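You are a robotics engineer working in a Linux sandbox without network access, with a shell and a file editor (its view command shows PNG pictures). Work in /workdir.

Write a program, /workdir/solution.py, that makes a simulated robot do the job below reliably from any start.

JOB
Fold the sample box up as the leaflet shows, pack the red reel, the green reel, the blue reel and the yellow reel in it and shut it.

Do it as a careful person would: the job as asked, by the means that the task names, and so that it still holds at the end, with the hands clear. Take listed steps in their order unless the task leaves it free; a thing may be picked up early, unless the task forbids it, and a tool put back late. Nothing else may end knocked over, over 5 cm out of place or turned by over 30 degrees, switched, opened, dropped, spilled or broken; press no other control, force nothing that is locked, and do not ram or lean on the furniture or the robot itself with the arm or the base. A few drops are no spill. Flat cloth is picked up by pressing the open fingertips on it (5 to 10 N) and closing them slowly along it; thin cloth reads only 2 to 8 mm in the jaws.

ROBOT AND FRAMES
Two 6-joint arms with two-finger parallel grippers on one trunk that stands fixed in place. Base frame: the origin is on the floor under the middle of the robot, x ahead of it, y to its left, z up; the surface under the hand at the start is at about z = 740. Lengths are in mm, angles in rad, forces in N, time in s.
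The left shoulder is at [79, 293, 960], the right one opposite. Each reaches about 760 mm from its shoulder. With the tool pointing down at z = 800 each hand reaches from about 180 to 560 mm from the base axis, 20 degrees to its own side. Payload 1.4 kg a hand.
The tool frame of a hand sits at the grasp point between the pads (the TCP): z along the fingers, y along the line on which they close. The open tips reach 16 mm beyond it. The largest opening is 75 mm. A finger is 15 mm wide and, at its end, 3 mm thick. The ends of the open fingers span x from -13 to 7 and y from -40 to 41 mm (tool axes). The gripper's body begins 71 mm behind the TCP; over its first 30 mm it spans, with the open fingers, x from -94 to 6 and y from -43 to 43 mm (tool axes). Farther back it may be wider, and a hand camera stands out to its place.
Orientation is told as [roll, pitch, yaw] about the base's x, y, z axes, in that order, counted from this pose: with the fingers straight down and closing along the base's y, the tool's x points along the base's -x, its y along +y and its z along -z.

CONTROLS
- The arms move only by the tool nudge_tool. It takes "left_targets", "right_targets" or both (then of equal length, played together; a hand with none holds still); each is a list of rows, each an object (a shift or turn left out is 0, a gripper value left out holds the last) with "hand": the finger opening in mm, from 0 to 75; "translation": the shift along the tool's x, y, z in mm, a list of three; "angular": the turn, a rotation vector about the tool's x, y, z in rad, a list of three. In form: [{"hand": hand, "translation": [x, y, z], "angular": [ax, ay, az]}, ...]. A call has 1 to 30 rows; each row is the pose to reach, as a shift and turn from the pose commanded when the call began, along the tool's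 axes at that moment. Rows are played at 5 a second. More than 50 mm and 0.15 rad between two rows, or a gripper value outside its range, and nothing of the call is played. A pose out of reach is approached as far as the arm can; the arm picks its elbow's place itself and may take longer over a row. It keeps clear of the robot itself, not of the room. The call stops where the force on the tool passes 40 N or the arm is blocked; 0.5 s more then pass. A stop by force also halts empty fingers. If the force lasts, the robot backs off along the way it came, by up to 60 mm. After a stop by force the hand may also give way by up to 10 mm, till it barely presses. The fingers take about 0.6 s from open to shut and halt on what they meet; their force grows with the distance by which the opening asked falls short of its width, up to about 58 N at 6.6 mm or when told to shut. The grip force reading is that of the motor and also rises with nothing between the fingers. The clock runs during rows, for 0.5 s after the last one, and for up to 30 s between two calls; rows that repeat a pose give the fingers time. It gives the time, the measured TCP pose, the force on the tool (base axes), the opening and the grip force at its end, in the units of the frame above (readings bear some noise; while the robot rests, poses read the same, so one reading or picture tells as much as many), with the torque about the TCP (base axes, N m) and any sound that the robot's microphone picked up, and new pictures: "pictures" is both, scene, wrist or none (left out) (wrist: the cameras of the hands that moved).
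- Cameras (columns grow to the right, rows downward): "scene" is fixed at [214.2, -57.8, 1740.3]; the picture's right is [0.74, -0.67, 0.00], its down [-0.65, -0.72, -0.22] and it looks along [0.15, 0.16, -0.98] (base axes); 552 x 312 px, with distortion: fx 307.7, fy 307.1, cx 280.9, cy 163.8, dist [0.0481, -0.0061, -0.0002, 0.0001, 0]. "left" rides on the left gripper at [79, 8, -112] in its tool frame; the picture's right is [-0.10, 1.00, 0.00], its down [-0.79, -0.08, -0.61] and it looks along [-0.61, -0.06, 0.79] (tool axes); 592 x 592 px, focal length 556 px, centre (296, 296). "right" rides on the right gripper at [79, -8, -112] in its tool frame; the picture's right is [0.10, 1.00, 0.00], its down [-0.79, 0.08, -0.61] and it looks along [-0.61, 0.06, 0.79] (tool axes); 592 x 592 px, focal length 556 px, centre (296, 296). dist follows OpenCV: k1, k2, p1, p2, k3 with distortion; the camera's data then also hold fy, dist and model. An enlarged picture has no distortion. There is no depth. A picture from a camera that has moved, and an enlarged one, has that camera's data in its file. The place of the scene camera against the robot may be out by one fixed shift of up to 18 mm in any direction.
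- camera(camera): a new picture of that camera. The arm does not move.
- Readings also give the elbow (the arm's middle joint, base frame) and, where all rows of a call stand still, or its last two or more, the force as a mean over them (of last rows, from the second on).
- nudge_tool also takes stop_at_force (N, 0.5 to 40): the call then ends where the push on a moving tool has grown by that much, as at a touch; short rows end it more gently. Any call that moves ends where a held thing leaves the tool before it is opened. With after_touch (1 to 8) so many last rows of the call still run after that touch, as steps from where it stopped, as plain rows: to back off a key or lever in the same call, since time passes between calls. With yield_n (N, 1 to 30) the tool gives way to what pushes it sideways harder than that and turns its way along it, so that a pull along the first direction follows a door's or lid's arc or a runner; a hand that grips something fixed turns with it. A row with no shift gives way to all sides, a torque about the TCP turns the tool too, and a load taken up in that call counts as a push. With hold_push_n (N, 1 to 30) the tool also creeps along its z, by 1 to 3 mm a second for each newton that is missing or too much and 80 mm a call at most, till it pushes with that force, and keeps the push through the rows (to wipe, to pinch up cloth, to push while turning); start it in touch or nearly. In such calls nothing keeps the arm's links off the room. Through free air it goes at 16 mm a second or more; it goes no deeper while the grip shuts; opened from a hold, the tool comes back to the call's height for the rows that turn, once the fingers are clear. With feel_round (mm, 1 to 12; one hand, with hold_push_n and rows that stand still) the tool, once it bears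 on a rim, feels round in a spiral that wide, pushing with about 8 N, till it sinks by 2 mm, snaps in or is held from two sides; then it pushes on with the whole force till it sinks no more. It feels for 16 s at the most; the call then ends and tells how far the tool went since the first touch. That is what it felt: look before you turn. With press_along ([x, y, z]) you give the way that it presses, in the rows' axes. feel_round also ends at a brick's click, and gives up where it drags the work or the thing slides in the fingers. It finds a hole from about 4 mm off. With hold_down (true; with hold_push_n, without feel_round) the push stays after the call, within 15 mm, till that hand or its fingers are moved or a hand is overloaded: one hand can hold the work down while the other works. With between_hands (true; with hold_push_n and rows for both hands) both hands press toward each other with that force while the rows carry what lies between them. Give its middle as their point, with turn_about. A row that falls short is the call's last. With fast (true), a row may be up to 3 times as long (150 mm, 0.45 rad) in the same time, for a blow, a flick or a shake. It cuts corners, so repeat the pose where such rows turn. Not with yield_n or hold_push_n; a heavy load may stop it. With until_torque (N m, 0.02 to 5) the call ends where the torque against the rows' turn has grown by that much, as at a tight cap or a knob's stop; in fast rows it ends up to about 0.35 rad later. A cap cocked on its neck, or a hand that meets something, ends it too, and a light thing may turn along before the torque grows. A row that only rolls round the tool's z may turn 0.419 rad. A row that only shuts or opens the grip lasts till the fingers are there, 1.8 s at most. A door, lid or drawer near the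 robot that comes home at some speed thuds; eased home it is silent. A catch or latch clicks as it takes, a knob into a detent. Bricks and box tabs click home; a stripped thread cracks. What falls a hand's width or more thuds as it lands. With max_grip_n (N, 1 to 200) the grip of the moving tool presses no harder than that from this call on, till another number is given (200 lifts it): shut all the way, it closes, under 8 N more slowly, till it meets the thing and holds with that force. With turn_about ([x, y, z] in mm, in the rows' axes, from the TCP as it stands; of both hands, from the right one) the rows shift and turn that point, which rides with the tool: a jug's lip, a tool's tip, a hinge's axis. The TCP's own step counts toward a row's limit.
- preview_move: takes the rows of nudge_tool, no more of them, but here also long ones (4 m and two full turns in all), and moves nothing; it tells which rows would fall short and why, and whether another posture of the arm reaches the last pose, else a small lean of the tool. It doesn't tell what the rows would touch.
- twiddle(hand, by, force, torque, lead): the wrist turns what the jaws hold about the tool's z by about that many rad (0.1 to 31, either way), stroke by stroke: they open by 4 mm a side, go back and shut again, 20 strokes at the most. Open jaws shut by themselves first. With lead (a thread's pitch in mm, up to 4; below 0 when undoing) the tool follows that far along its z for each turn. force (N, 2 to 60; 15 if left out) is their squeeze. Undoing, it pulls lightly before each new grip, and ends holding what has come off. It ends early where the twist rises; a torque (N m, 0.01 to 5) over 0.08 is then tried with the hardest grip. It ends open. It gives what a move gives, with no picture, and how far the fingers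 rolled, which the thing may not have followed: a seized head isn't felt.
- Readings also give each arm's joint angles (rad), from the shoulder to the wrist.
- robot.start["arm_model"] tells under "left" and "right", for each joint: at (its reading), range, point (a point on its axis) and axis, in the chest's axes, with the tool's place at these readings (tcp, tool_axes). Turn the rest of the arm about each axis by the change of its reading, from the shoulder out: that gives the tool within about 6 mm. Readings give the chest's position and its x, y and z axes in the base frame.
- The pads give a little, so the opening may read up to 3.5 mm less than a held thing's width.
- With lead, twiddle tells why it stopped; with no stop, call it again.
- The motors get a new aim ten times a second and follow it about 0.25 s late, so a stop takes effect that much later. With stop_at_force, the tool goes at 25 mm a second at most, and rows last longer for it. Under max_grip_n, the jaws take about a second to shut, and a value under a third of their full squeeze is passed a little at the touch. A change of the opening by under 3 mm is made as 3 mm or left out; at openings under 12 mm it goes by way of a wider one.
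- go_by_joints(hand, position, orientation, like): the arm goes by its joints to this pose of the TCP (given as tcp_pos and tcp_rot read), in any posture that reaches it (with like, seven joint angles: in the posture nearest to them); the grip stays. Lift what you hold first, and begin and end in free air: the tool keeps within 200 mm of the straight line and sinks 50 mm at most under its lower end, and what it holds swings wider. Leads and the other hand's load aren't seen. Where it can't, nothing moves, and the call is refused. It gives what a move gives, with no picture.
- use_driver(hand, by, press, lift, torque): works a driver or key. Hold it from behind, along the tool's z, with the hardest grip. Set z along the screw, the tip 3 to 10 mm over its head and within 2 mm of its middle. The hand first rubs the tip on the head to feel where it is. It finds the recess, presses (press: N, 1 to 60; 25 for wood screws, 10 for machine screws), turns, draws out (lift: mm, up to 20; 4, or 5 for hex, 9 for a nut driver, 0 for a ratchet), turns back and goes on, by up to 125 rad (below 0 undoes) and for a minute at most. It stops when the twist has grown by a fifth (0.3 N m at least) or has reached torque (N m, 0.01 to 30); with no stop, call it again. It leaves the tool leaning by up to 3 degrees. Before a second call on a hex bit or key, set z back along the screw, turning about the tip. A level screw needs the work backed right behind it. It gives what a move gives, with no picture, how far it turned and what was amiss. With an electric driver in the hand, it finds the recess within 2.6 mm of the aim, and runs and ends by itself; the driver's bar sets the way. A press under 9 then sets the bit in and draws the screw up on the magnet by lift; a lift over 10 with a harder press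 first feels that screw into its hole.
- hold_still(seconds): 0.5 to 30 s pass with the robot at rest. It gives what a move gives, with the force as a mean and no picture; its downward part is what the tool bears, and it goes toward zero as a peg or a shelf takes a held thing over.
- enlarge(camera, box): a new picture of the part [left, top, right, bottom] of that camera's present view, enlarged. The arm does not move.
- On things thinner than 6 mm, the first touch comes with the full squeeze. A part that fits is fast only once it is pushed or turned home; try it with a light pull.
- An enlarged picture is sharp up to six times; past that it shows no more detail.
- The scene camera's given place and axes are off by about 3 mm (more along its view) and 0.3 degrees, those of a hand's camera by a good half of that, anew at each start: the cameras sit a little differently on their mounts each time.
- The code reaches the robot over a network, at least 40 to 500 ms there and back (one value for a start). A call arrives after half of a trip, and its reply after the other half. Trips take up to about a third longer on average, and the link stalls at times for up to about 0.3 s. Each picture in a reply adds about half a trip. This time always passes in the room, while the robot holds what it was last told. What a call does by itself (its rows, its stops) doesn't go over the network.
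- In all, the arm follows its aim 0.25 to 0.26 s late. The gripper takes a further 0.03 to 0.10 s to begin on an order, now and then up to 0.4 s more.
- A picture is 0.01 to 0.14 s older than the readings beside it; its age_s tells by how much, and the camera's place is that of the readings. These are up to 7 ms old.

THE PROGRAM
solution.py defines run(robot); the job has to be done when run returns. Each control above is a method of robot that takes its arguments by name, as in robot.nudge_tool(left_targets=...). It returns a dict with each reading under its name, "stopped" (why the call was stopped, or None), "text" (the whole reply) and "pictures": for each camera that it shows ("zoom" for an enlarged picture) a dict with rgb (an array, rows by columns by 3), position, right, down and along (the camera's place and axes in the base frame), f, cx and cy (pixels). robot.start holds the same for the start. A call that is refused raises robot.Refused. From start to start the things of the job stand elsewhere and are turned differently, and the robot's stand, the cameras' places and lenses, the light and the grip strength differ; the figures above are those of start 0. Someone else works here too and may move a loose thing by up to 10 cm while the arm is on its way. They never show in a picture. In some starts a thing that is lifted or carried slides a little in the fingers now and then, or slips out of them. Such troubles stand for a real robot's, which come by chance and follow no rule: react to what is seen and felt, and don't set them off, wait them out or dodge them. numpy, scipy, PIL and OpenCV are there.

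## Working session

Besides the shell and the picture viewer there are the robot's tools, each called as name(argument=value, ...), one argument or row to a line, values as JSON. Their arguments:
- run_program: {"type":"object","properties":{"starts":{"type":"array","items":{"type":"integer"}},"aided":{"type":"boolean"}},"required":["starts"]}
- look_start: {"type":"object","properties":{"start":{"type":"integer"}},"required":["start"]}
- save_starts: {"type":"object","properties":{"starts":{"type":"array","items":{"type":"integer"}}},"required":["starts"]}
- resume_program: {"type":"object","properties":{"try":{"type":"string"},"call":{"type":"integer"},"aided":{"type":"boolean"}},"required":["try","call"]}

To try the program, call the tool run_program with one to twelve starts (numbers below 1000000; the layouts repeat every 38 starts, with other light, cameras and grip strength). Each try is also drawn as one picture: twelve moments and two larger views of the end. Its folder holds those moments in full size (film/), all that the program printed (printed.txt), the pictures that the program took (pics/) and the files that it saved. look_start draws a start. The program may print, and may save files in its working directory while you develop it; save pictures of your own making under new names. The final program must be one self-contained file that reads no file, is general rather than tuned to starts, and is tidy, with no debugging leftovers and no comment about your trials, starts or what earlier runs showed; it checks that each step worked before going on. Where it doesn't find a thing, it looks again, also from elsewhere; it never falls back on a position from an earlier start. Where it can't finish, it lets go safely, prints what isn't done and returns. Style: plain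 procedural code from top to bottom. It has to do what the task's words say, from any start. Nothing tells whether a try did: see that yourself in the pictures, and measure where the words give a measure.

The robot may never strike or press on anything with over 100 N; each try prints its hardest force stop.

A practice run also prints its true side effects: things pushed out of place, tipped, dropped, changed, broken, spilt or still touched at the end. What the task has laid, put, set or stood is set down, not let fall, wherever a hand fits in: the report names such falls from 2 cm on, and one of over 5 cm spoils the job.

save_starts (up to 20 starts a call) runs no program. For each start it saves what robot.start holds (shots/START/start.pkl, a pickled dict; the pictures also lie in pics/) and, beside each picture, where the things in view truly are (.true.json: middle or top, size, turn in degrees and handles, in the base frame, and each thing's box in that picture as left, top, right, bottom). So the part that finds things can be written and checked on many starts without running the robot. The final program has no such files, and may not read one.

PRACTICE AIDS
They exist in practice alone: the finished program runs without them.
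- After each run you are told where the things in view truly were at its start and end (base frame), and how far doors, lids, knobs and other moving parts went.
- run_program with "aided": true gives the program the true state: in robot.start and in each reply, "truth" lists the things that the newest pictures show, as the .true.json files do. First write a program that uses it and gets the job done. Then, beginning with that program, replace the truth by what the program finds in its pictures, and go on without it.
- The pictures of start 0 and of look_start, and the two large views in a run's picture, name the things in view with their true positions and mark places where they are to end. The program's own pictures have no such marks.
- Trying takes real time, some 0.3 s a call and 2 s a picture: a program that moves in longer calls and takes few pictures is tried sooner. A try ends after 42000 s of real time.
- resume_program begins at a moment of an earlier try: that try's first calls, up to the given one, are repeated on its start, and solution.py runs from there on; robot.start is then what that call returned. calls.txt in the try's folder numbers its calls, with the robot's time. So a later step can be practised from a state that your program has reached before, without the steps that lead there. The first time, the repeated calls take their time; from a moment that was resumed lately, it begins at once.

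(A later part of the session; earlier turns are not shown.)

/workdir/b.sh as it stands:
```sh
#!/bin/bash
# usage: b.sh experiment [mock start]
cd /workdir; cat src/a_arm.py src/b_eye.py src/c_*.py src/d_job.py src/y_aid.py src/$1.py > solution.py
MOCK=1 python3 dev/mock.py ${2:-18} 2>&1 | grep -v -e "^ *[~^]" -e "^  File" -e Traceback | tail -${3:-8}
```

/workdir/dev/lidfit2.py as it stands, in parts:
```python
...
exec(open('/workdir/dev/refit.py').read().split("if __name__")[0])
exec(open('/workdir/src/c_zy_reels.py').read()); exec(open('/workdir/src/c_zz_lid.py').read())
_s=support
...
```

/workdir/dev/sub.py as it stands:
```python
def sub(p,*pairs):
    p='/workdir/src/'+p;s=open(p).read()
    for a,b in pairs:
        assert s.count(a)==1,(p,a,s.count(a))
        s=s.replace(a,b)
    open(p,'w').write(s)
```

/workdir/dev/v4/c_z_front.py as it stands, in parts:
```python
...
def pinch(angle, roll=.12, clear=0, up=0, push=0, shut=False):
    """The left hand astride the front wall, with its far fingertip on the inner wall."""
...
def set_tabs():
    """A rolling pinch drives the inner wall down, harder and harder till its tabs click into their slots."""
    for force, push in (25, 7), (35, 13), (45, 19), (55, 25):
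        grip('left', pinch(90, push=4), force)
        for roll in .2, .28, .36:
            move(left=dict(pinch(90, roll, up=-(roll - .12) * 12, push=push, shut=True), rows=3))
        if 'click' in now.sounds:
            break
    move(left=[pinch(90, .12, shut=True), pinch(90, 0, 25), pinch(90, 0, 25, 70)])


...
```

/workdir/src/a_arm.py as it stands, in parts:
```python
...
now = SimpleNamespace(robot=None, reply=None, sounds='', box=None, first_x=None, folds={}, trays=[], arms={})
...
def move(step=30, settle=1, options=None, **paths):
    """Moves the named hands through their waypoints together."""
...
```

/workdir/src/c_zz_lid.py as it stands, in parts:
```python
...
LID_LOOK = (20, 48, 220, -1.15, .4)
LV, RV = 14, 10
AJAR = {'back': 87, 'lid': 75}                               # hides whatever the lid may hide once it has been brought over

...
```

```bash
cd /workdir; python3 - <<'E'
import sys; sys.path.insert(0,'dev')
from sub import sub
sub('c_z_front.py',
("""        for roll in .2, .28, .36:
            move(left=dict(pinch(90, roll, up=-(roll - .12) * 12, push=push, shut=True), rows=3))
""","""        for roll in .2, .28, .36:
            if 'click' not in now.sounds:
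                move(left=dict(pinch(90, roll, up=-(roll - .12) * 12, push=push, shut=True), rows=3))
"""))
s=open('src/c_zz_lid.py').read()
s=s.replace("LV, RV = 14, 10\n","").replace("LV","14").replace("RV","10")
open('src/c_zz_lid.py','w').write(s)
E
./b.sh e0 2 12
```

```text
== 6 fold the tuck up #359
   ARMS 386 8 [[516.0, 43.0, 822.0], [388.0, -56.0, 807.0]] ([(3, -84, 65, -62), (3, -84, 65, -62)], [454.0, -18.0, 907.0])
   ARMS 387 10 [[516.0, 43.0, 822.0], [388.0, -56.0, 797.0]] ([(3, -84, 65, -62), (3, -84, 65, -62)], [454.0, -18.0, 907.0])
== 7 fold the left wing up #413
== 8 fold the right wing up #466
== 9 crease the back wall #519
    m=Mock(int(sys.argv[1]));g['run'](m);print('mock ok',m.n,'calls')
    if not attempt(*task):
    r = f(*a, **k)
    step(*arguments)
    get_ready('left', (345, 358, 364), OVE10IEW)
NameError: name 'OVE10IEW' is not defined. Did you mean: 'OVERVIEW'?
```

run_program(
  starts=[2,4,3,5,7,0],
  aided=true,
)

```text
start 2: the program crashed; ended at 1519 s after 582 calls; force stops 0; side effects: none; picture: runs/134_start2/film.png
truly, at the start (base frame, mm): sample box middle [369.0, -59.0, 741.0], turned -92.0 degrees; reel middle [281.0, 200.0, 754.0], turned -79.0 degrees; sample box inside top [371.0, -59.0, 743.0], turned -92.0 degrees; reel middle [370.0, 216.0, 754.0], turned -79.0 degrees; reel middle [391.0, -286.0, 754.0], turned -147.0 degrees; reel middle [439.0, -362.0, 754.0], turned -147.0 degrees; sample box left front ear middle [276.0, 51.0, 741.0], turned to -0.0 degrees (shut 90.0, open 0.0); sample box right side middle [365.0, -164.0, 741.0], turned to -0.0 degrees (shut 90.0, open 0.0); sample box right front ear middle [267.0, -160.0, 741.0], turned to -0.0 degrees (shut 90.0,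 open 0.0); sample box front wall middle [273.0, -55.0, 741.0], turned to -0.0 degrees (shut 90.0, open 0.0); sample box wall top middle [246.0, -54.0, 741.0], turned to -0.0 degrees (shut 90.0, open 0.0); sample box left side middle [373.0, 47.0, 741.0], turned to -0.0 degrees (shut 90.0, open 0.0); sample box inner wall middle [219.0, -53.0, 741.0], turned to 0.0 degrees (shut 90.0, open 0.0); sample box right back ear middle [460.0, -168.0, 741.0], turned to 0.0 degrees (shut 90.0, open 0.0); second sample tray middle [415.0, -324.0, 746.0], turned -147.0 degrees; first sample tray middle [326.0, 208.0, 746.0], turned -79.0 degrees
truly, at the end (base frame, mm): sample box middle [257.0, 3.0, 742.0], turned -89.0 degrees; reel middle [281.0, 200.0, 754.0], turned -79.0 degrees; sample box inside top [258.0, 3.0, 743.0], turned -89.0 degrees; reel middle [370.0, 216.0, 754.0], turned -79.0 degrees; reel middle [391.0, -286.0, 754.0], turned -147.0 degrees; reel middle [439.0, -362.0, 754.0], turned -147.0 degrees; first sample tray middle [326.0, 208.0, 746.0], turned -79.0 degrees; second sample tray middle [415.0, -324.0, 746.0], turned -147.0 degrees; sample box left side middle [255.0, 84.0, 766.0], turned to 90.3 degrees (shut 90.0, open 0.0); sample box right side middle [258.0, -79.0, 766.0], turned to 89.3 degrees (shut 90.0, open 0.0); sample box left back ear middle [322.0, 59.0, 765.0], turned to 94.3 degrees (shut 90.0, open 0.0); sample box right back ear middle [324.0, -51.0, 766.0], turned to 94.2 degrees (shut 90.0, open 0.0); sample box wall top middle [188.0, 2.0, 790.0], turned to 86.9 degrees (shut 90.0, open 0.0); sample box inner wall middle [192.0, 2.0, 766.0], turned to 92.3 degrees (shut 90.0, open 0.0); sample box front wall middle [185.0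, 1.0, 766.0], turned to 89.4 degrees (shut 90.0, open 0.0); sample box left lid wing middle [445.0, 81.0, 759.0], turned to 97.5 degrees (shut 90.0, open 0.0)
truly, parts that move: sample box left front ear turns from 90 (shut) to 0 (open) degrees: -0 at the start, -27.7 to 172 on the way, 89.6 at the end; sample box right side turns from 90 (shut) to 0 (open) degrees: -0 at the start, -0 to 147.2 on the way, 89.3 at the end; sample box right front ear turns from 90 (shut) to 0 (open) degrees: -0 at the start, -28.8 to 172 on the way, 89.6 at the end; sample box front wall turns from 90 (shut) to 0 (open) degrees: -0 at the start, -0 to 90.7 on the way, 89.4 at the end; sample box wall top turns from 90 (shut) to 0 (open) degrees: -0 at the start, -0 to 97.7 on the way, 86.9 at the end; sample box left side turns from 90 (shut) to 0 (open) degrees: -0 at the start, -0 to 146.3 on the way, 90.3 at the end; sample box inner wall turns from 90 (shut) to 0 (open) degrees: 0 at the start, 0 to 110.6 on the way, 92.3 at the end; sample box right back ear turns from 90 (shut) to 0 (open) degrees: 0 at the start, -28.8 to 172 on the way, 94.2 at the end
Traceback (most recent call last):
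  File "solution.py", line 1604, in run
    if not attempt(*task):
           ~~~~~~~^^^^^^^
  File "solution.py", line 1671, in g
    r = f(*a, **k)
  File "solution.py", line 1590, in attempt
    step(*arguments)
    ~~~~^^^^^^^^^^^^
  File "solution.py", line 1435, in raise_lid
    get_ready('left', (345, 358, 364), OVE10IEW)
                                       ^^^^^^^^
NameError: name 'OVE10IEW' is not defined. Did you mean: 'OVERVIEW'?

start 4: the program crashed; ended at 1455 s after 545 calls; force stops 0; side effects: none; picture: runs/134_start4/film.png
truly, at the start (base frame, mm): sample box middle [379.0, 53.0, 741.0], turned -76.0 degrees; reel middle [453.0, 274.0, 754.0], turned 3.0 degrees; sample box inside top [381.0, 54.0, 743.0], turned -76.0 degrees; reel middle [448.0, 364.0, 754.0], turned 3.0 degrees; reel middle [452.0, -263.0, 754.0], turned -24.0 degrees; reel middle [488.0, -180.0, 754.0], turned -24.0 degrees; sample box right front ear middle [311.0, -73.0, 741.0], turned to -0.0 degrees (shut 90.0, open 0.0); sample box right side middle [405.0, -49.0, 741.0], turned to -0.0 degrees (shut 90.0, open 0.0); sample box left side middle [354.0, 156.0, 741.0], turned to -0.0 degrees (shut 90.0, open 0.0); first sample tray middle [450.0, 319.0, 746.0], turned 3.0 degrees; sample box left back ear middle [446.0, 179.0, 741.0], turned to 0.0 degrees (shut 90.0, open 0.0); sample box front wall middle [286.0, 30.0, 741.0], turned to -0.0 degrees (shut 90.0, open 0.0); sample box wall top middle [260.0, 23.0, 741.0], turned to -0.0 degrees (shut 90.0, open 0.0); sample box inner wall middle [234.0, 17.0, 741.0], turned to 0.0 degrees (shut 90.0, open 0.0); sample box left front ear middle [259.0, 132.0, 741.0], turned to -0.0 degrees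 (shut 90.0, open 0.0); sample box left lid wing middle [540.0, 192.0, 741.0], turned to 0.0 degrees (shut 90.0, open 0.0)
truly, at the end (base frame, mm): sample box middle [248.0, 37.0, 742.0], turned -90.0 degrees; reel middle [453.0, 274.0, 754.0], turned 3.0 degrees; sample box inside top [249.0, 37.0, 743.0], turned -90.0 degrees; reel middle [448.0, 364.0, 754.0], turned 3.0 degrees; reel middle [452.0, -263.0, 754.0], turned -24.0 degrees; reel middle [488.0, -180.0, 754.0], turned -24.0 degrees; sample box left side middle [247.0, 119.0, 766.0], turned to 90.0 degrees (shut 90.0, open 0.0); sample box left back ear middle [314.0, 92.0, 765.0], turned to 93.7 degrees (shut 90.0, open 0.0); first sample tray middle [450.0, 319.0, 746.0], turned 3.0 degrees; sample box right side middle [248.0, -45.0, 766.0], turned to 89.0 degrees (shut 90.0, open 0.0); second sample tray middle [470.0, -221.0, 746.0], turned -24.0 degrees; sample box wall top middle [179.0, 36.0, 790.0], turned to 87.0 degrees (shut 90.0, open 0.0); sample box inner wall middle [183.0, 36.0, 766.0], turned to 92.1 degrees (shut 90.0, open 0.0); sample box front wall middle [176.0, 36.0, 766.0], turned to 89.4 degrees (shut 90.0, open 0.0); sample box left lid wing middle [436.0, 115.0, 760.0], turned to 93.2 degrees (shut 90.0, open 0.0); sample box right back ear middle [314.0, -17.0, 766.0], turned to 94.6 degrees (shut 90.0, open 0.0)
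truly, parts that move: sample box right front ear turns from 90 (shut) to 0 (open) degrees: -0 at the start, -28.7 to 172 on the way, 89.6 at the end; sample box right side turns from 90 (shut) to 0 (open) degrees: -0 at the start, -0 to 147.2 on the way, 89 at the end; sample box left side turns from 90 (shut) to 0 (open) degrees: -0 at the start, -0 to 146.7 on the way, 90 at the end; sample box left back ear turns from 90 (shut) to 0 (open) degrees: 0 at the start, -27.9 to 172 on the way, 93.7 at the end; sample box front wall turns from 90 (shut) to 0 (open) degrees: -0 at the start, -0 to 90.7 on the way, 89.4 at the end; sample box wall top turns from 90 (shut) to 0 (open) degrees: -0 at the start, -0 to 97.6 on the way, 87 at the end; sample box inner wall turns from 90 (shut) to 0 (open) degrees: 0 at the start, 0 to 109.7 on the way, 92.1 at the end; sample box left front ear turns from 90 (shut) to 0 (open) degrees: -0 at the start, -27.9 to 172 on the way, 89.6 at the end
Traceback (most recent call last):
  File "solution.py", line 1604, in run
    if not attempt(*task):
           ~~~~~~~^^^^^^^
  File "solution.py", line 1671, in g
    r = f(*a, **k)
  File "solution.py", line 1590, in attempt
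    step(*arguments)
    ~~~~^^^^^^^^^^^^
  File "solution.py", line 1435, in raise_lid
    get_ready('left', (345, 358, 364), OVE10IEW)
                                       ^^^^^^^^
NameError: name 'OVE10IEW' is not defined. Did you mean: 'OVERVIEW'?

start 3: the program crashed; ended at 1287 s after 527 calls; force stops 0; side effects: none; picture: runs/134_start3/film.png
truly, at the start (base frame, mm): sample box middle [421.0, 24.0, 741.0], turned -106.0 degrees; reel middle [497.0, 382.0, 754.0], turned -3.0 degrees; sample box inside top [423.0, 24.0, 743.0], turned -106.0 degrees; reel middle [502.0, 472.0, 754.0], turned -3.0 degrees; reel middle [479.0, -225.0, 754.0], turned -111.0 degrees; reel middle [563.0, -257.0, 754.0], turned -111.0 degrees; sample box right front ear middle [298.0, -50.0, 741.0], turned to -0.0 degrees (shut 90.0, open 0.0); sample box right side middle [392.0, -77.0, 741.0], turned to -0.0 degrees (shut 90.0, open 0.0); sample box left front ear middle [357.0, 153.0, 741.0], turned to -0.0 degrees (shut 90.0, open 0.0); sample box front wall middle [329.0, 51.0, 741.0], turned to -0.0 degrees (shut 90.0, open 0.0); sample box right back ear middle [483.0, -104.0, 741.0], turned to 0.0 degrees (shut 90.0, open 0.0); sample box wall top middle [303.0, 59.0, 741.0], turned to -0.0 degrees (shut 90.0, open 0.0); sample box inner wall middle [277.0, 66.0, 741.0], turned to 0.0 degrees (shut 90.0, open 0.0); sample box left side middle [451.0, 126.0, 741.0], turned to -0.0 degrees (shut 90.0, open 0.0); sample box back wall middle [513.0, -3.0, 741.0], turned to -0.0 degrees (shut 90.0, open 0.0); second sample tray middle [521.0, -241.0, 746.0], turned -111.0 degrees
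truly, at the end (base frame, mm): sample box middle [251.0, 7.0, 742.0], turned -88.0 degrees; reel middle [497.0, 382.0, 754.0], turned -3.0 degrees; sample box inside top [252.0, 7.0, 743.0], turned -88.0 degrees; reel middle [502.0, 472.0, 754.0], turned -3.0 degrees; reel middle [479.0, -225.0, 754.0], turned -111.0 degrees; reel middle [563.0, -257.0, 754.0], turned -111.0 degrees; sample box left side middle [248.0, 89.0, 766.0], turned to 89.8 degrees (shut 90.0, open 0.0); sample box right side middle [253.0, -74.0, 766.0], turned to 89.9 degrees (shut 90.0, open 0.0); sample box left back ear middle [315.0, 64.0, 766.0], turned to 93.8 degrees (shut 90.0, open 0.0); sample box wall top middle [182.0, 5.0, 790.0], turned to 87.3 degrees (shut 90.0, open 0.0); second sample tray middle [521.0, -241.0, 746.0], turned -111.0 degrees; sample box left lid wing middle [437.0, 89.0, 760.0], turned to 91.9 degrees (shut 90.0, open 0.0); sample box inner wall middle [186.0, 5.0, 766.0], turned to 91.9 degrees (shut 90.0, open 0.0); sample box right lid wing middle [442.0, -64.0, 760.0], turned to 91.3 degrees (shut 90.0, open 0.0); first sample tray middle [500.0, 427.0, 746.0], turned -3.0 degrees; sample box back wall middle [346.0, 10.0, 742.0], turned to -0.1 degrees (shut 90.0, open 0.0)
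truly, parts that move: sample box right front ear turns from 90 (shut) to 0 (open) degrees: -0 at the start, -27.8 to 172 on the way, 89.6 at the end; sample box right side turns from 90 (shut) to 0 (open) degrees: -0 at the start, -0 to 146.3 on the way, 89.9 at the end; sample box left front ear turns from 90 (shut) to 0 (open) degrees: -0 at the start, -22.7 to 172 on the way, 89.6 at the end; sample box front wall turns from 90 (shut) to 0 (open) degrees: -0 at the start, -0 to 90.7 on the way, 89.4 at the end; sample box right back ear turns from 90 (shut) to 0 (open) degrees: 0 at the start, -27.8 to 172 on the way, 92.8 at the end; sample box wall top turns from 90 (shut) to 0 (open) degrees: -0 at the start, -0 to 97.9 on the way, 87.3 at the end; sample box inner wall turns from 90 (shut) to 0 (open) degrees: 0 at the start, 0 to 109.2 on the way, 91.9 at the end; sample box left side turns from 90 (shut) to 0 (open) degrees: -0 at the start, -0 to 144.6 on the way, 89.8 at the end
Traceback (most recent call last):
  File "solution.py", line 1604, in run
    if not attempt(*task):
           ~~~~~~~^^^^^^^
  File "solution.py", line 1671, in g
    r = f(*a, **k)
  File "solution.py", line 1590, in attempt
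    step(*arguments)
    ~~~~^^^^^^^^^^^^
  File "solution.py", line 1435, in raise_lid
    get_ready('left', (345, 358, 364), OVE10IEW)
                                       ^^^^^^^^
NameError: name 'OVE10IEW' is not defined. Did you mean: 'OVERVIEW'?

start 5: the program crashed; ended at 1528 s after 567 calls; force stops 0; side effects: none; picture: runs/134_start5/film.png
truly, at the start (base frame, mm): sample box middle [403.0, 73.0, 741.0], turned -96.0 degrees; reel middle [322.0, 439.0, 754.0], turned -106.0 degrees; sample box inside top [404.0, 73.0, 743.0], turned -96.0 degrees; reel middle [409.0, 414.0, 754.0], turned -106.0 degrees; reel middle [381.0, -209.0, 754.0], turned 86.0 degrees; reel middle [291.0, -202.0, 754.0], turned 86.0 degrees; sample box right front ear middle [294.0, -21.0, 741.0], turned to -0.0 degrees (shut 90.0, open 0.0); sample box right side middle [391.0, -32.0, 741.0], turned to -0.0 degrees (shut 90.0, open 0.0); sample box wall top middle [280.0, 87.0, 741.0], turned to -0.0 degrees (shut 90.0, open 0.0); sample box front wall middle [307.0, 84.0, 741.0], turned to -0.0 degrees (shut 90.0, open 0.0); sample box inner wall middle [253.0, 90.0, 741.0], turned to 0.0 degrees (shut 90.0, open 0.0); first sample tray middle [365.0, 426.0, 746.0], turned -106.0 degrees; second sample tray middle [336.0, -206.0, 746.0], turned 86.0 degrees; sample box right back ear middle [486.0, -42.0, 741.0], turned to 0.0 degrees (shut 90.0, open 0.0); sample box left front ear middle [317.0, 189.0, 741.0], turned to -0.0 degrees (shut 90.0, open 0.0); sample box back wall middle [498.0, 63.0, 741.0], turned to -0.0 degrees (shut 90.0, open 0.0)
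truly, at the end (base frame, mm): sample box middle [285.0, -4.0, 742.0], turned -91.0 degrees; reel middle [322.0, 439.0, 754.0], turned -106.0 degrees; sample box inside top [287.0, -4.0, 743.0], turned -91.0 degrees; reel middle [409.0, 414.0, 754.0], turned -106.0 degrees; reel middle [381.0, -209.0, 754.0], turned 86.0 degrees; reel middle [291.0, -202.0, 754.0], turned 86.0 degrees; second sample tray middle [336.0, -206.0, 746.0], turned 86.0 degrees; first sample tray middle [365.0, 426.0, 746.0], turned -106.0 degrees; sample box right side middle [284.0, -86.0, 766.0], turned to 89.3 degrees (shut 90.0, open 0.0); sample box left side middle [287.0, 77.0, 766.0], turned to 89.5 degrees (shut 90.0, open 0.0); sample box right back ear middle [350.0, -60.0, 766.0], turned to 94.6 degrees (shut 90.0, open 0.0); sample box left back ear middle [352.0, 49.0, 766.0], turned to 94.3 degrees (shut 90.0, open 0.0); sample box wall top middle [217.0, -3.0, 790.0], turned to 87.0 degrees (shut 90.0, open 0.0); sample box front wall middle [213.0, -3.0, 766.0], turned to 89.4 degrees (shut 90.0, open 0.0); sample box right lid wing middle [473.0, -84.0, 760.0], turned to 93.1 degrees (shut 90.0, open 0.0); sample box left lid wing middle [476.0, 68.0, 760.0], turned to 93.2 degrees (shut 90.0, open 0.0)
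truly, parts that move: sample box right front ear turns from 90 (shut) to 0 (open) degrees: -0 at the start, -27.1 to 172 on the way, 89.6 at the end; sample box right side turns from 90 (shut) to 0 (open) degrees: -0 at the start, -0 to 146.1 on the way, 89.3 at the end; sample box wall top turns from 90 (shut) to 0 (open) degrees: -0 at the start, -0 to 98 on the way, 87 at the end; sample box front wall turns from 90 (shut) to 0 (open) degrees: -0 at the start, -0 to 90.7 on the way, 89.4 at the end; sample box inner wall turns from 90 (shut) to 0 (open) degrees: 0 at the start, 0 to 110.5 on the way, 92.2 at the end; sample box right back ear turns from 90 (shut) to 0 (open) degrees: 0 at the start, -27.1 to 172 on the way, 94.6 at the end; sample box left front ear turns from 90 (shut) to 0 (open) degrees: -0 at the start, -25 to 172 on the way, 89.6 at the end; sample box back wall turns from 90 (shut) to 0 (open) degrees: -0 at the start, -1 to 0.1 on the way, -0.1 at the end
Traceback (most recent call last):
  File "solution.py", line 1604, in run
    if not attempt(*task):
           ~~~~~~~^^^^^^^
  File "solution.py", line 1671, in g
    r = f(*a, **k)
  File "solution.py", line 1590, in attempt
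    step(*arguments)
    ~~~~^^^^^^^^^^^^
  File "solution.py", line 1435, in raise_lid
    get_ready('left', (345, 358, 364), OVE10IEW)
                                       ^^^^^^^^
NameError: name 'OVE10IEW' is not defined. Did you mean: 'OVERVIEW'?

start 7: the program crashed; ended at 1394 s after 563 calls; force stops 0; side effects: none; picture: runs/134_start7/film.png
truly, at the start (base frame, mm): sample box middle [306.0, -21.0, 741.0], turned -90.0 degrees; reel middle [336.0, 304.0, 754.0], turned 93.0 degrees; sample box inside top [307.0, -21.0, 743.0], turned -90.0 degrees; reel middle [246.0, 299.0, 754.0], turned 93.0 degrees; reel middle [303.0, -382.0, 754.0], turned -19.0 degrees; reel middle [332.0, -297.0, 754.0], turned -19.0 degrees; sample box left side middle [305.0, 85.0, 741.0], turned to -0.0 degrees (shut 90.0, open 0.0); sample box right back ear middle [401.0, -126.0, 741.0], turned to 0.0 degrees (shut 90.0, open 0.0); sample box right side middle [306.0, -126.0, 741.0], turned to -0.0 degrees (shut 90.0, open 0.0); sample box left back ear middle [400.0, 85.0, 741.0], turned to 0.0 degrees (shut 90.0, open 0.0); sample box left front ear middle [207.0, 84.0, 741.0], turned to -0.0 degrees (shut 90.0, open 0.0); sample box back wall middle [401.0, -20.0, 741.0], turned to -0.0 degrees (shut 90.0, open 0.0); sample box right lid wing middle [495.0, -115.0, 741.0], turned to 0.0 degrees (shut 90.0, open 0.0); sample box right front ear middle [209.0, -127.0, 741.0], turned to -0.0 degrees (shut 90.0, open 0.0); sample box front wall middle [210.0, -21.0, 741.0], turned to -0.0 degrees (shut 90.0, open 0.0); second sample tray middle [318.0, -340.0, 746.0], turned -19.0 degrees
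truly, at the end (base frame, mm): sample box middle [250.0, 1.0, 742.0], turned -89.0 degrees; reel middle [336.0, 304.0, 754.0], turned 93.0 degrees; sample box inside top [252.0, 1.0, 743.0], turned -89.0 degrees; reel middle [246.0, 299.0, 754.0], turned 93.0 degrees; reel middle [303.0, -382.0, 754.0], turned -19.0 degrees; reel middle [332.0, -297.0, 754.0], turned -19.0 degrees; first sample tray middle [291.0, 301.0, 746.0], turned 93.0 degrees; second sample tray middle [318.0, -340.0, 746.0], turned -19.0 degrees; sample box right side middle [251.0, -81.0, 766.0], turned to 89.3 degrees (shut 90.0, open 0.0); sample box left side middle [249.0, 83.0, 766.0], turned to 89.5 degrees (shut 90.0, open 0.0); sample box right back ear middle [317.0, -53.0, 766.0], turned to 93.2 degrees (shut 90.0, open 0.0); sample box left back ear middle [316.0, 56.0, 766.0], turned to 93.6 degrees (shut 90.0, open 0.0); sample box wall top middle [182.0, 0.0, 790.0], turned to 87.0 degrees (shut 90.0, open 0.0); sample box left lid wing middle [439.0, 79.0, 760.0], turned to 91.0 degrees (shut 90.0, open 0.0); sample box right lid wing middle [440.0, -72.0, 759.0], turned to 97.5 degrees (shut 90.0, open 0.0); sample box front wall middle [178.0, 0.0, 766.0], turned to 89.4 degrees (shut 90.0, open 0.0)
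truly, parts that move: sample box left side turns from 90 (shut) to 0 (open) degrees: -0 at the start, -0 to 145.9 on the way, 89.5 at the end; sample box right back ear turns from 90 (shut) to 0 (open) degrees: 0 at the start, -25 to 172 on the way, 93.2 at the end; sample box right side turns from 90 (shut) to 0 (open) degrees: -0 at the start, -0 to 145.4 on the way, 89.3 at the end; sample box left back ear turns from 90 (shut) to 0 (open) degrees: 0 at the start, -26.5 to 172 on the way, 93.6 at the end; sample box left front ear turns from 90 (shut) to 0 (open) degrees: -0 at the start, -26.5 to 172 on the way, 89.6 at the end; sample box back wall turns from 90 (shut) to 0 (open) degrees: -0 at the start, -1.1 to 9.3 on the way, -0 at the end; sample box right lid wing turns from 90 (shut) to 0 (open) degrees: 0 at the start, 0 to 171.5 on the way, 97.5 at the end; sample box right front ear turns from 90 (shut) to 0 (open) degrees: -0 at the start, -25 to 172 on the way, 89.6 at the end
Traceback (most recent call last):
  File "solution.py", line 1604, in run
    if not attempt(*task):
           ~~~~~~~^^^^^^^
  File "solution.py", line 1671, in g
    r = f(*a, **k)
  File "solution.py", line 1590, in attempt
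    step(*arguments)
    ~~~~^^^^^^^^^^^^
  File "solution.py", line 1435, in raise_lid
    get_ready('left', (345, 358, 364), OVE10IEW)
                                       ^^^^^^^^
NameError: name 'OVE10IEW' is not defined. Did you mean: 'OVERVIEW'?

start 0: the program crashed; ended at 1418 s after 575 calls; force stops 0; side effects: none; picture: runs/134_start0/film.png
truly, at the start (base frame, mm): sample box middle [408.0, 40.0, 741.0], turned -78.0 degrees; reel middle [358.0, 402.0, 754.0], turned 152.0 degrees; sample box inside top [410.0, 41.0, 743.0], turned -78.0 degrees; reel middle [316.0, 322.0, 754.0], turned 152.0 degrees; reel middle [393.0, -199.0, 754.0], turned -117.0 degrees; reel middle [473.0, -239.0, 754.0], turned -117.0 degrees; sample box left side middle [387.0, 144.0, 741.0], turned to -0.0 degrees (shut 90.0, open 0.0); sample box left front ear middle [291.0, 124.0, 741.0], turned to -0.0 degrees (shut 90.0, open 0.0); sample box inner wall middle [261.0, 9.0, 741.0], turned to 0.0 degrees (shut 90.0, open 0.0); sample box wall top middle [288.0, 15.0, 741.0], turned to -0.0 degrees (shut 90.0, open 0.0); sample box front wall middle [315.0, 21.0, 741.0], turned to -0.0 degrees (shut 90.0, open 0.0); sample box right front ear middle [335.0, -83.0, 741.0], turned to -0.0 degrees (shut 90.0, open 0.0); sample box left back ear middle [480.0, 163.0, 741.0], turned to 0.0 degrees (shut 90.0, open 0.0); first sample tray middle [337.0, 362.0, 746.0], turned 152.0 degrees; sample box right side middle [430.0, -63.0, 741.0], turned to -0.0 degrees (shut 90.0, open 0.0); sample box back wall middle [502.0, 60.0, 741.0], turned to -0.0 degrees (shut 90.0, open 0.0)
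truly, at the end (base frame, mm): sample box middle [270.0, 13.0, 742.0], turned -91.0 degrees; sample box inside top [271.0, 13.0, 743.0], turned -91.0 degrees; reel middle [316.0, 322.0, 754.0], turned 152.0 degrees; reel middle [393.0, -199.0, 754.0], turned -117.0 degrees; reel middle [473.0, -239.0, 754.0], turned -117.0 degrees; first sample tray middle [337.0, 362.0, 746.0], turned 152.0 degrees; sample box left side middle [271.0, 94.0, 766.0], turned to 90.1 degrees (shut 90.0, open 0.0); second sample tray middle [433.0, -219.0, 746.0], turned -117.0 degrees; sample box right side middle [269.0, -68.0, 766.0], turned to 90.1 degrees (shut 90.0, open 0.0); sample box left back ear middle [337.0, 67.0, 765.0], turned to 93.1 degrees (shut 90.0, open 0.0); sample box wall top middle [201.0, 14.0, 790.0], turned to 87.2 degrees (shut 90.0, open 0.0); sample box right back ear middle [336.0, -42.0, 765.0], turned to 93.0 degrees (shut 90.0, open 0.0); sample box inner wall middle [205.0, 14.0, 766.0], turned to 92.0 degrees (shut 90.0, open 0.0); sample box left lid wing middle [460.0, 87.0, 760.0], turned to 92.2 degrees (shut 90.0, open 0.0); sample box back wall middle [365.0, 12.0, 742.0], turned to -0.0 degrees (shut 90.0, open 0.0); sample box right lid wing middle [458.0, -66.0, 760.0], turned to 92.0 degrees (shut 90.0, open 0.0)
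truly, parts that move: sample box left side turns from 90 (shut) to 0 (open) degrees: -0 at the start, -0 to 146.9 on the way, 90.1 at the end; sample box left front ear turns from 90 (shut) to 0 (open) degrees: -0 at the start, -27.9 to 172 on the way, 89.6 at the end; sample box inner wall turns from 90 (shut) to 0 (open) degrees: 0 at the start, 0 to 109 on the way, 92 at the end; sample box wall top turns from 90 (shut) to 0 (open) degrees: -0 at the start, -0 to 98.1 on the way, 87.2 at the end; sample box front wall turns from 90 (shut) to 0 (open) degrees: -0 at the start, -0 to 90.7 on the way, 89.4 at the end; sample box right front ear turns from 90 (shut) to 0 (open) degrees: -0 at the start, -27.4 to 172 on the way, 89.6 at the end; sample box left back ear turns from 90 (shut) to 0 (open) degrees: 0 at the start, -27.9 to 172 on the way, 93.1 at the end; sample box right side turns from 90 (shut) to 0 (open) degrees: -0 at the start, -0 to 146.2 on the way, 90.1 at the end
Trying to fold the right side up: a move fell short.
Traceback (most recent call last):
  File "solution.py", line 1604, in run
    if not attempt(*task):
           ~~~~~~~^^^^^^^
  File "solution.py", line 1671, in g
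    r = f(*a, **k)
  File "solution.py", line 1590, in attempt
    step(*arguments)
    ~~~~^^^^^^^^^^^^
  File "solution.py", line 1435, in raise_lid
    get_ready('left', (345, 358, 364), OVE10IEW)
                                       ^^^^^^^^
NameError: name 'OVE10IEW' is not defined. Did you mean: 'OVERVIEW'?
```

```bash
cd /workdir; sed -i 's/OVE10IEW/OVERVIEW/g' src/c_zz_lid.py; grep -n "10\b" src/c_zz_lid.py | cut -c1-120 | head -20; ./b.sh e0 2 3; for s in 2 4 3 5 7 0; do echo "## $s"; grep -e TEXT -e Trying -e "no " -e WRONG -e "break_crease" -e "sweep" runs/134_start$s/log.txt | grep -v "\['stops so far[^']*'\]" | sed 's/; the commanded.*//; s/ *break_crease/ B/; s/ *sweep/ S/; s/ | [0-9,-]* y[-0-9]* t[0-9]*//' | cut -c1-150 | tr '\n' ';'; echo; done
```

```text
17:    hold_down('right', -10, -24, 20, 24, .7)
70:    roll = np.clip(u / 150, -.5, .42) * np.interp(v, [-110, -30], [.6, 1])
80:                paths['right'] = dict(stop(73, 10), push=needed_push('right', most))
100:    move(right=[stop(-80, -12), stop(-83, -60, 45), stop(-80, -110, 70)] if early else travel('right', stop(0, -130,
106:    move(step=20, right=[stop(90, -110, 70), stop(90, 10, 45)])
107:    move(step=5, right=[stop(81, 10), stop(73, 10)])
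111:              for angle in np.linspace(rest, 106, 10)], 14, True)
114:    move(left=[dict(w, push=push, rows=4) for w in (over_corner(80, 90, clear=UP * 5), over_corner(82, 72, clear=UP 
115:         right=dict(stop(73, 10), rows=4))
116:    move(right=[stop(88, 10), stop(90, -110, 70)])
122:    push_lid([on_lid(angle) for angle in [*np.arange(start + 2, 90, 2), 90, 90]], 10)
161:            move(step=10, left=travel('left', on_lid(angle - 90, 25), 860) + [on_lid(angle - 90)])
   ARMS 691 2 [[341.0, 36.0, 894.0], [288.0, -16.0, 784.0]] ([(3, -22, -25, 20), (3, -84, 65, -62)], [305.0, 7.0, 891.0])
The box is folded, packed and shut.
mock ok 740 calls
## 2
 B #94 ls=19; S #142 lbe=-10 lfe=-10 ls=84; B #173 rs=21; S #208 rbe=-11 rfe=-11 rs=85;  no angle ('left side', 'left front ear', 'left back ear') 219;   TEXT 351 ['stopped in row 2 (left hand): the held thing left the tool;   TEXT 358 ['heard: click, click']; B #390 tuck=21; S #416 inner=92 top=87 tuck=56; B #434 lw=22; S #471 lw=47; S #507 lw=98;  no fit 513; B #538 rw=22; S #575 rw=92;
## 4
 B #109 ls=21; S #144 lbe=-11 lfe=-11 ls=84; B #174 rs=20; S #210 rbe=-11 rfe=-11 rs=85;   TEXT 363 ['stopped in row 2 (left hand): the held thing left the tool;   TEXT 371 ['heard: click, click']; B #403 tuck=22; S #429 inner=92 top=87 tuck=56; B #447 lw=24; S #484 lw=93; B #502 rw=22; S #538 rw=93;
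## 3
 B #108 ls=22; S #143 lbe=-8 lfe=-8 ls=82; B #172 rs=21; S #207 rbe=-10 rfe=-10 rs=84;   TEXT 353 ['heard: click, click']; B #385 tuck=22; S #411 tuck=55; B #429 lw=23 top=87; S #466 lw=92; B #484 inner=92 rw=23; S #520 rw=91;
## 5
 B #105 ls=19; S #140 lbe=-9 lfe=-9 ls=84; B #183 rs=16; S #220 rbe=-10 rfe=-10 rs=84;  no angle ('left side', 'left front ear', 'left back ear') 231;   TEXT 379 ['heard: click, click']; B #411 tuck=19; S #437 tuck=56; B #455 lw=20 top=87; S #492 lw=93; B #523 rw=20; S #560 rw=93;
## 7
 B #107 ls=21; S #142 lbe=-10 lfe=-10 ls=84; B #160 rs=22; S #195 rbe=-9 rfe=-9 rs=83;   TEXT 352 ['heard: click, click']; B #384 top=87 tuck=21; S #410 tuck=54; B #428 lw=23; S #465 lw=91; B #483 rw=23; S #520 rw=48; S #556 rw=98;
## 0
  no match 27;  no match 82; B #107 ls=21; S #142 lbe=-10 lfe=-10 ls=83;   TEXT 172 ["left hand out of reach, approached as far as the arm can: row 17 (row 17: the arm would meet the robot's body; short by 5.0 mm and 0.017;Trying to fold the right side up: a move fell short.; S #217 rbe=-10 rfe=-10 rs=83;   TEXT 387 ['heard: click, click']; B #419 tuck=21; S #445 inner=92 tuck=56; B #463 lw=21 top=87; S #500 lw=92; B #531 rw=23; S #568 rw=92;
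```

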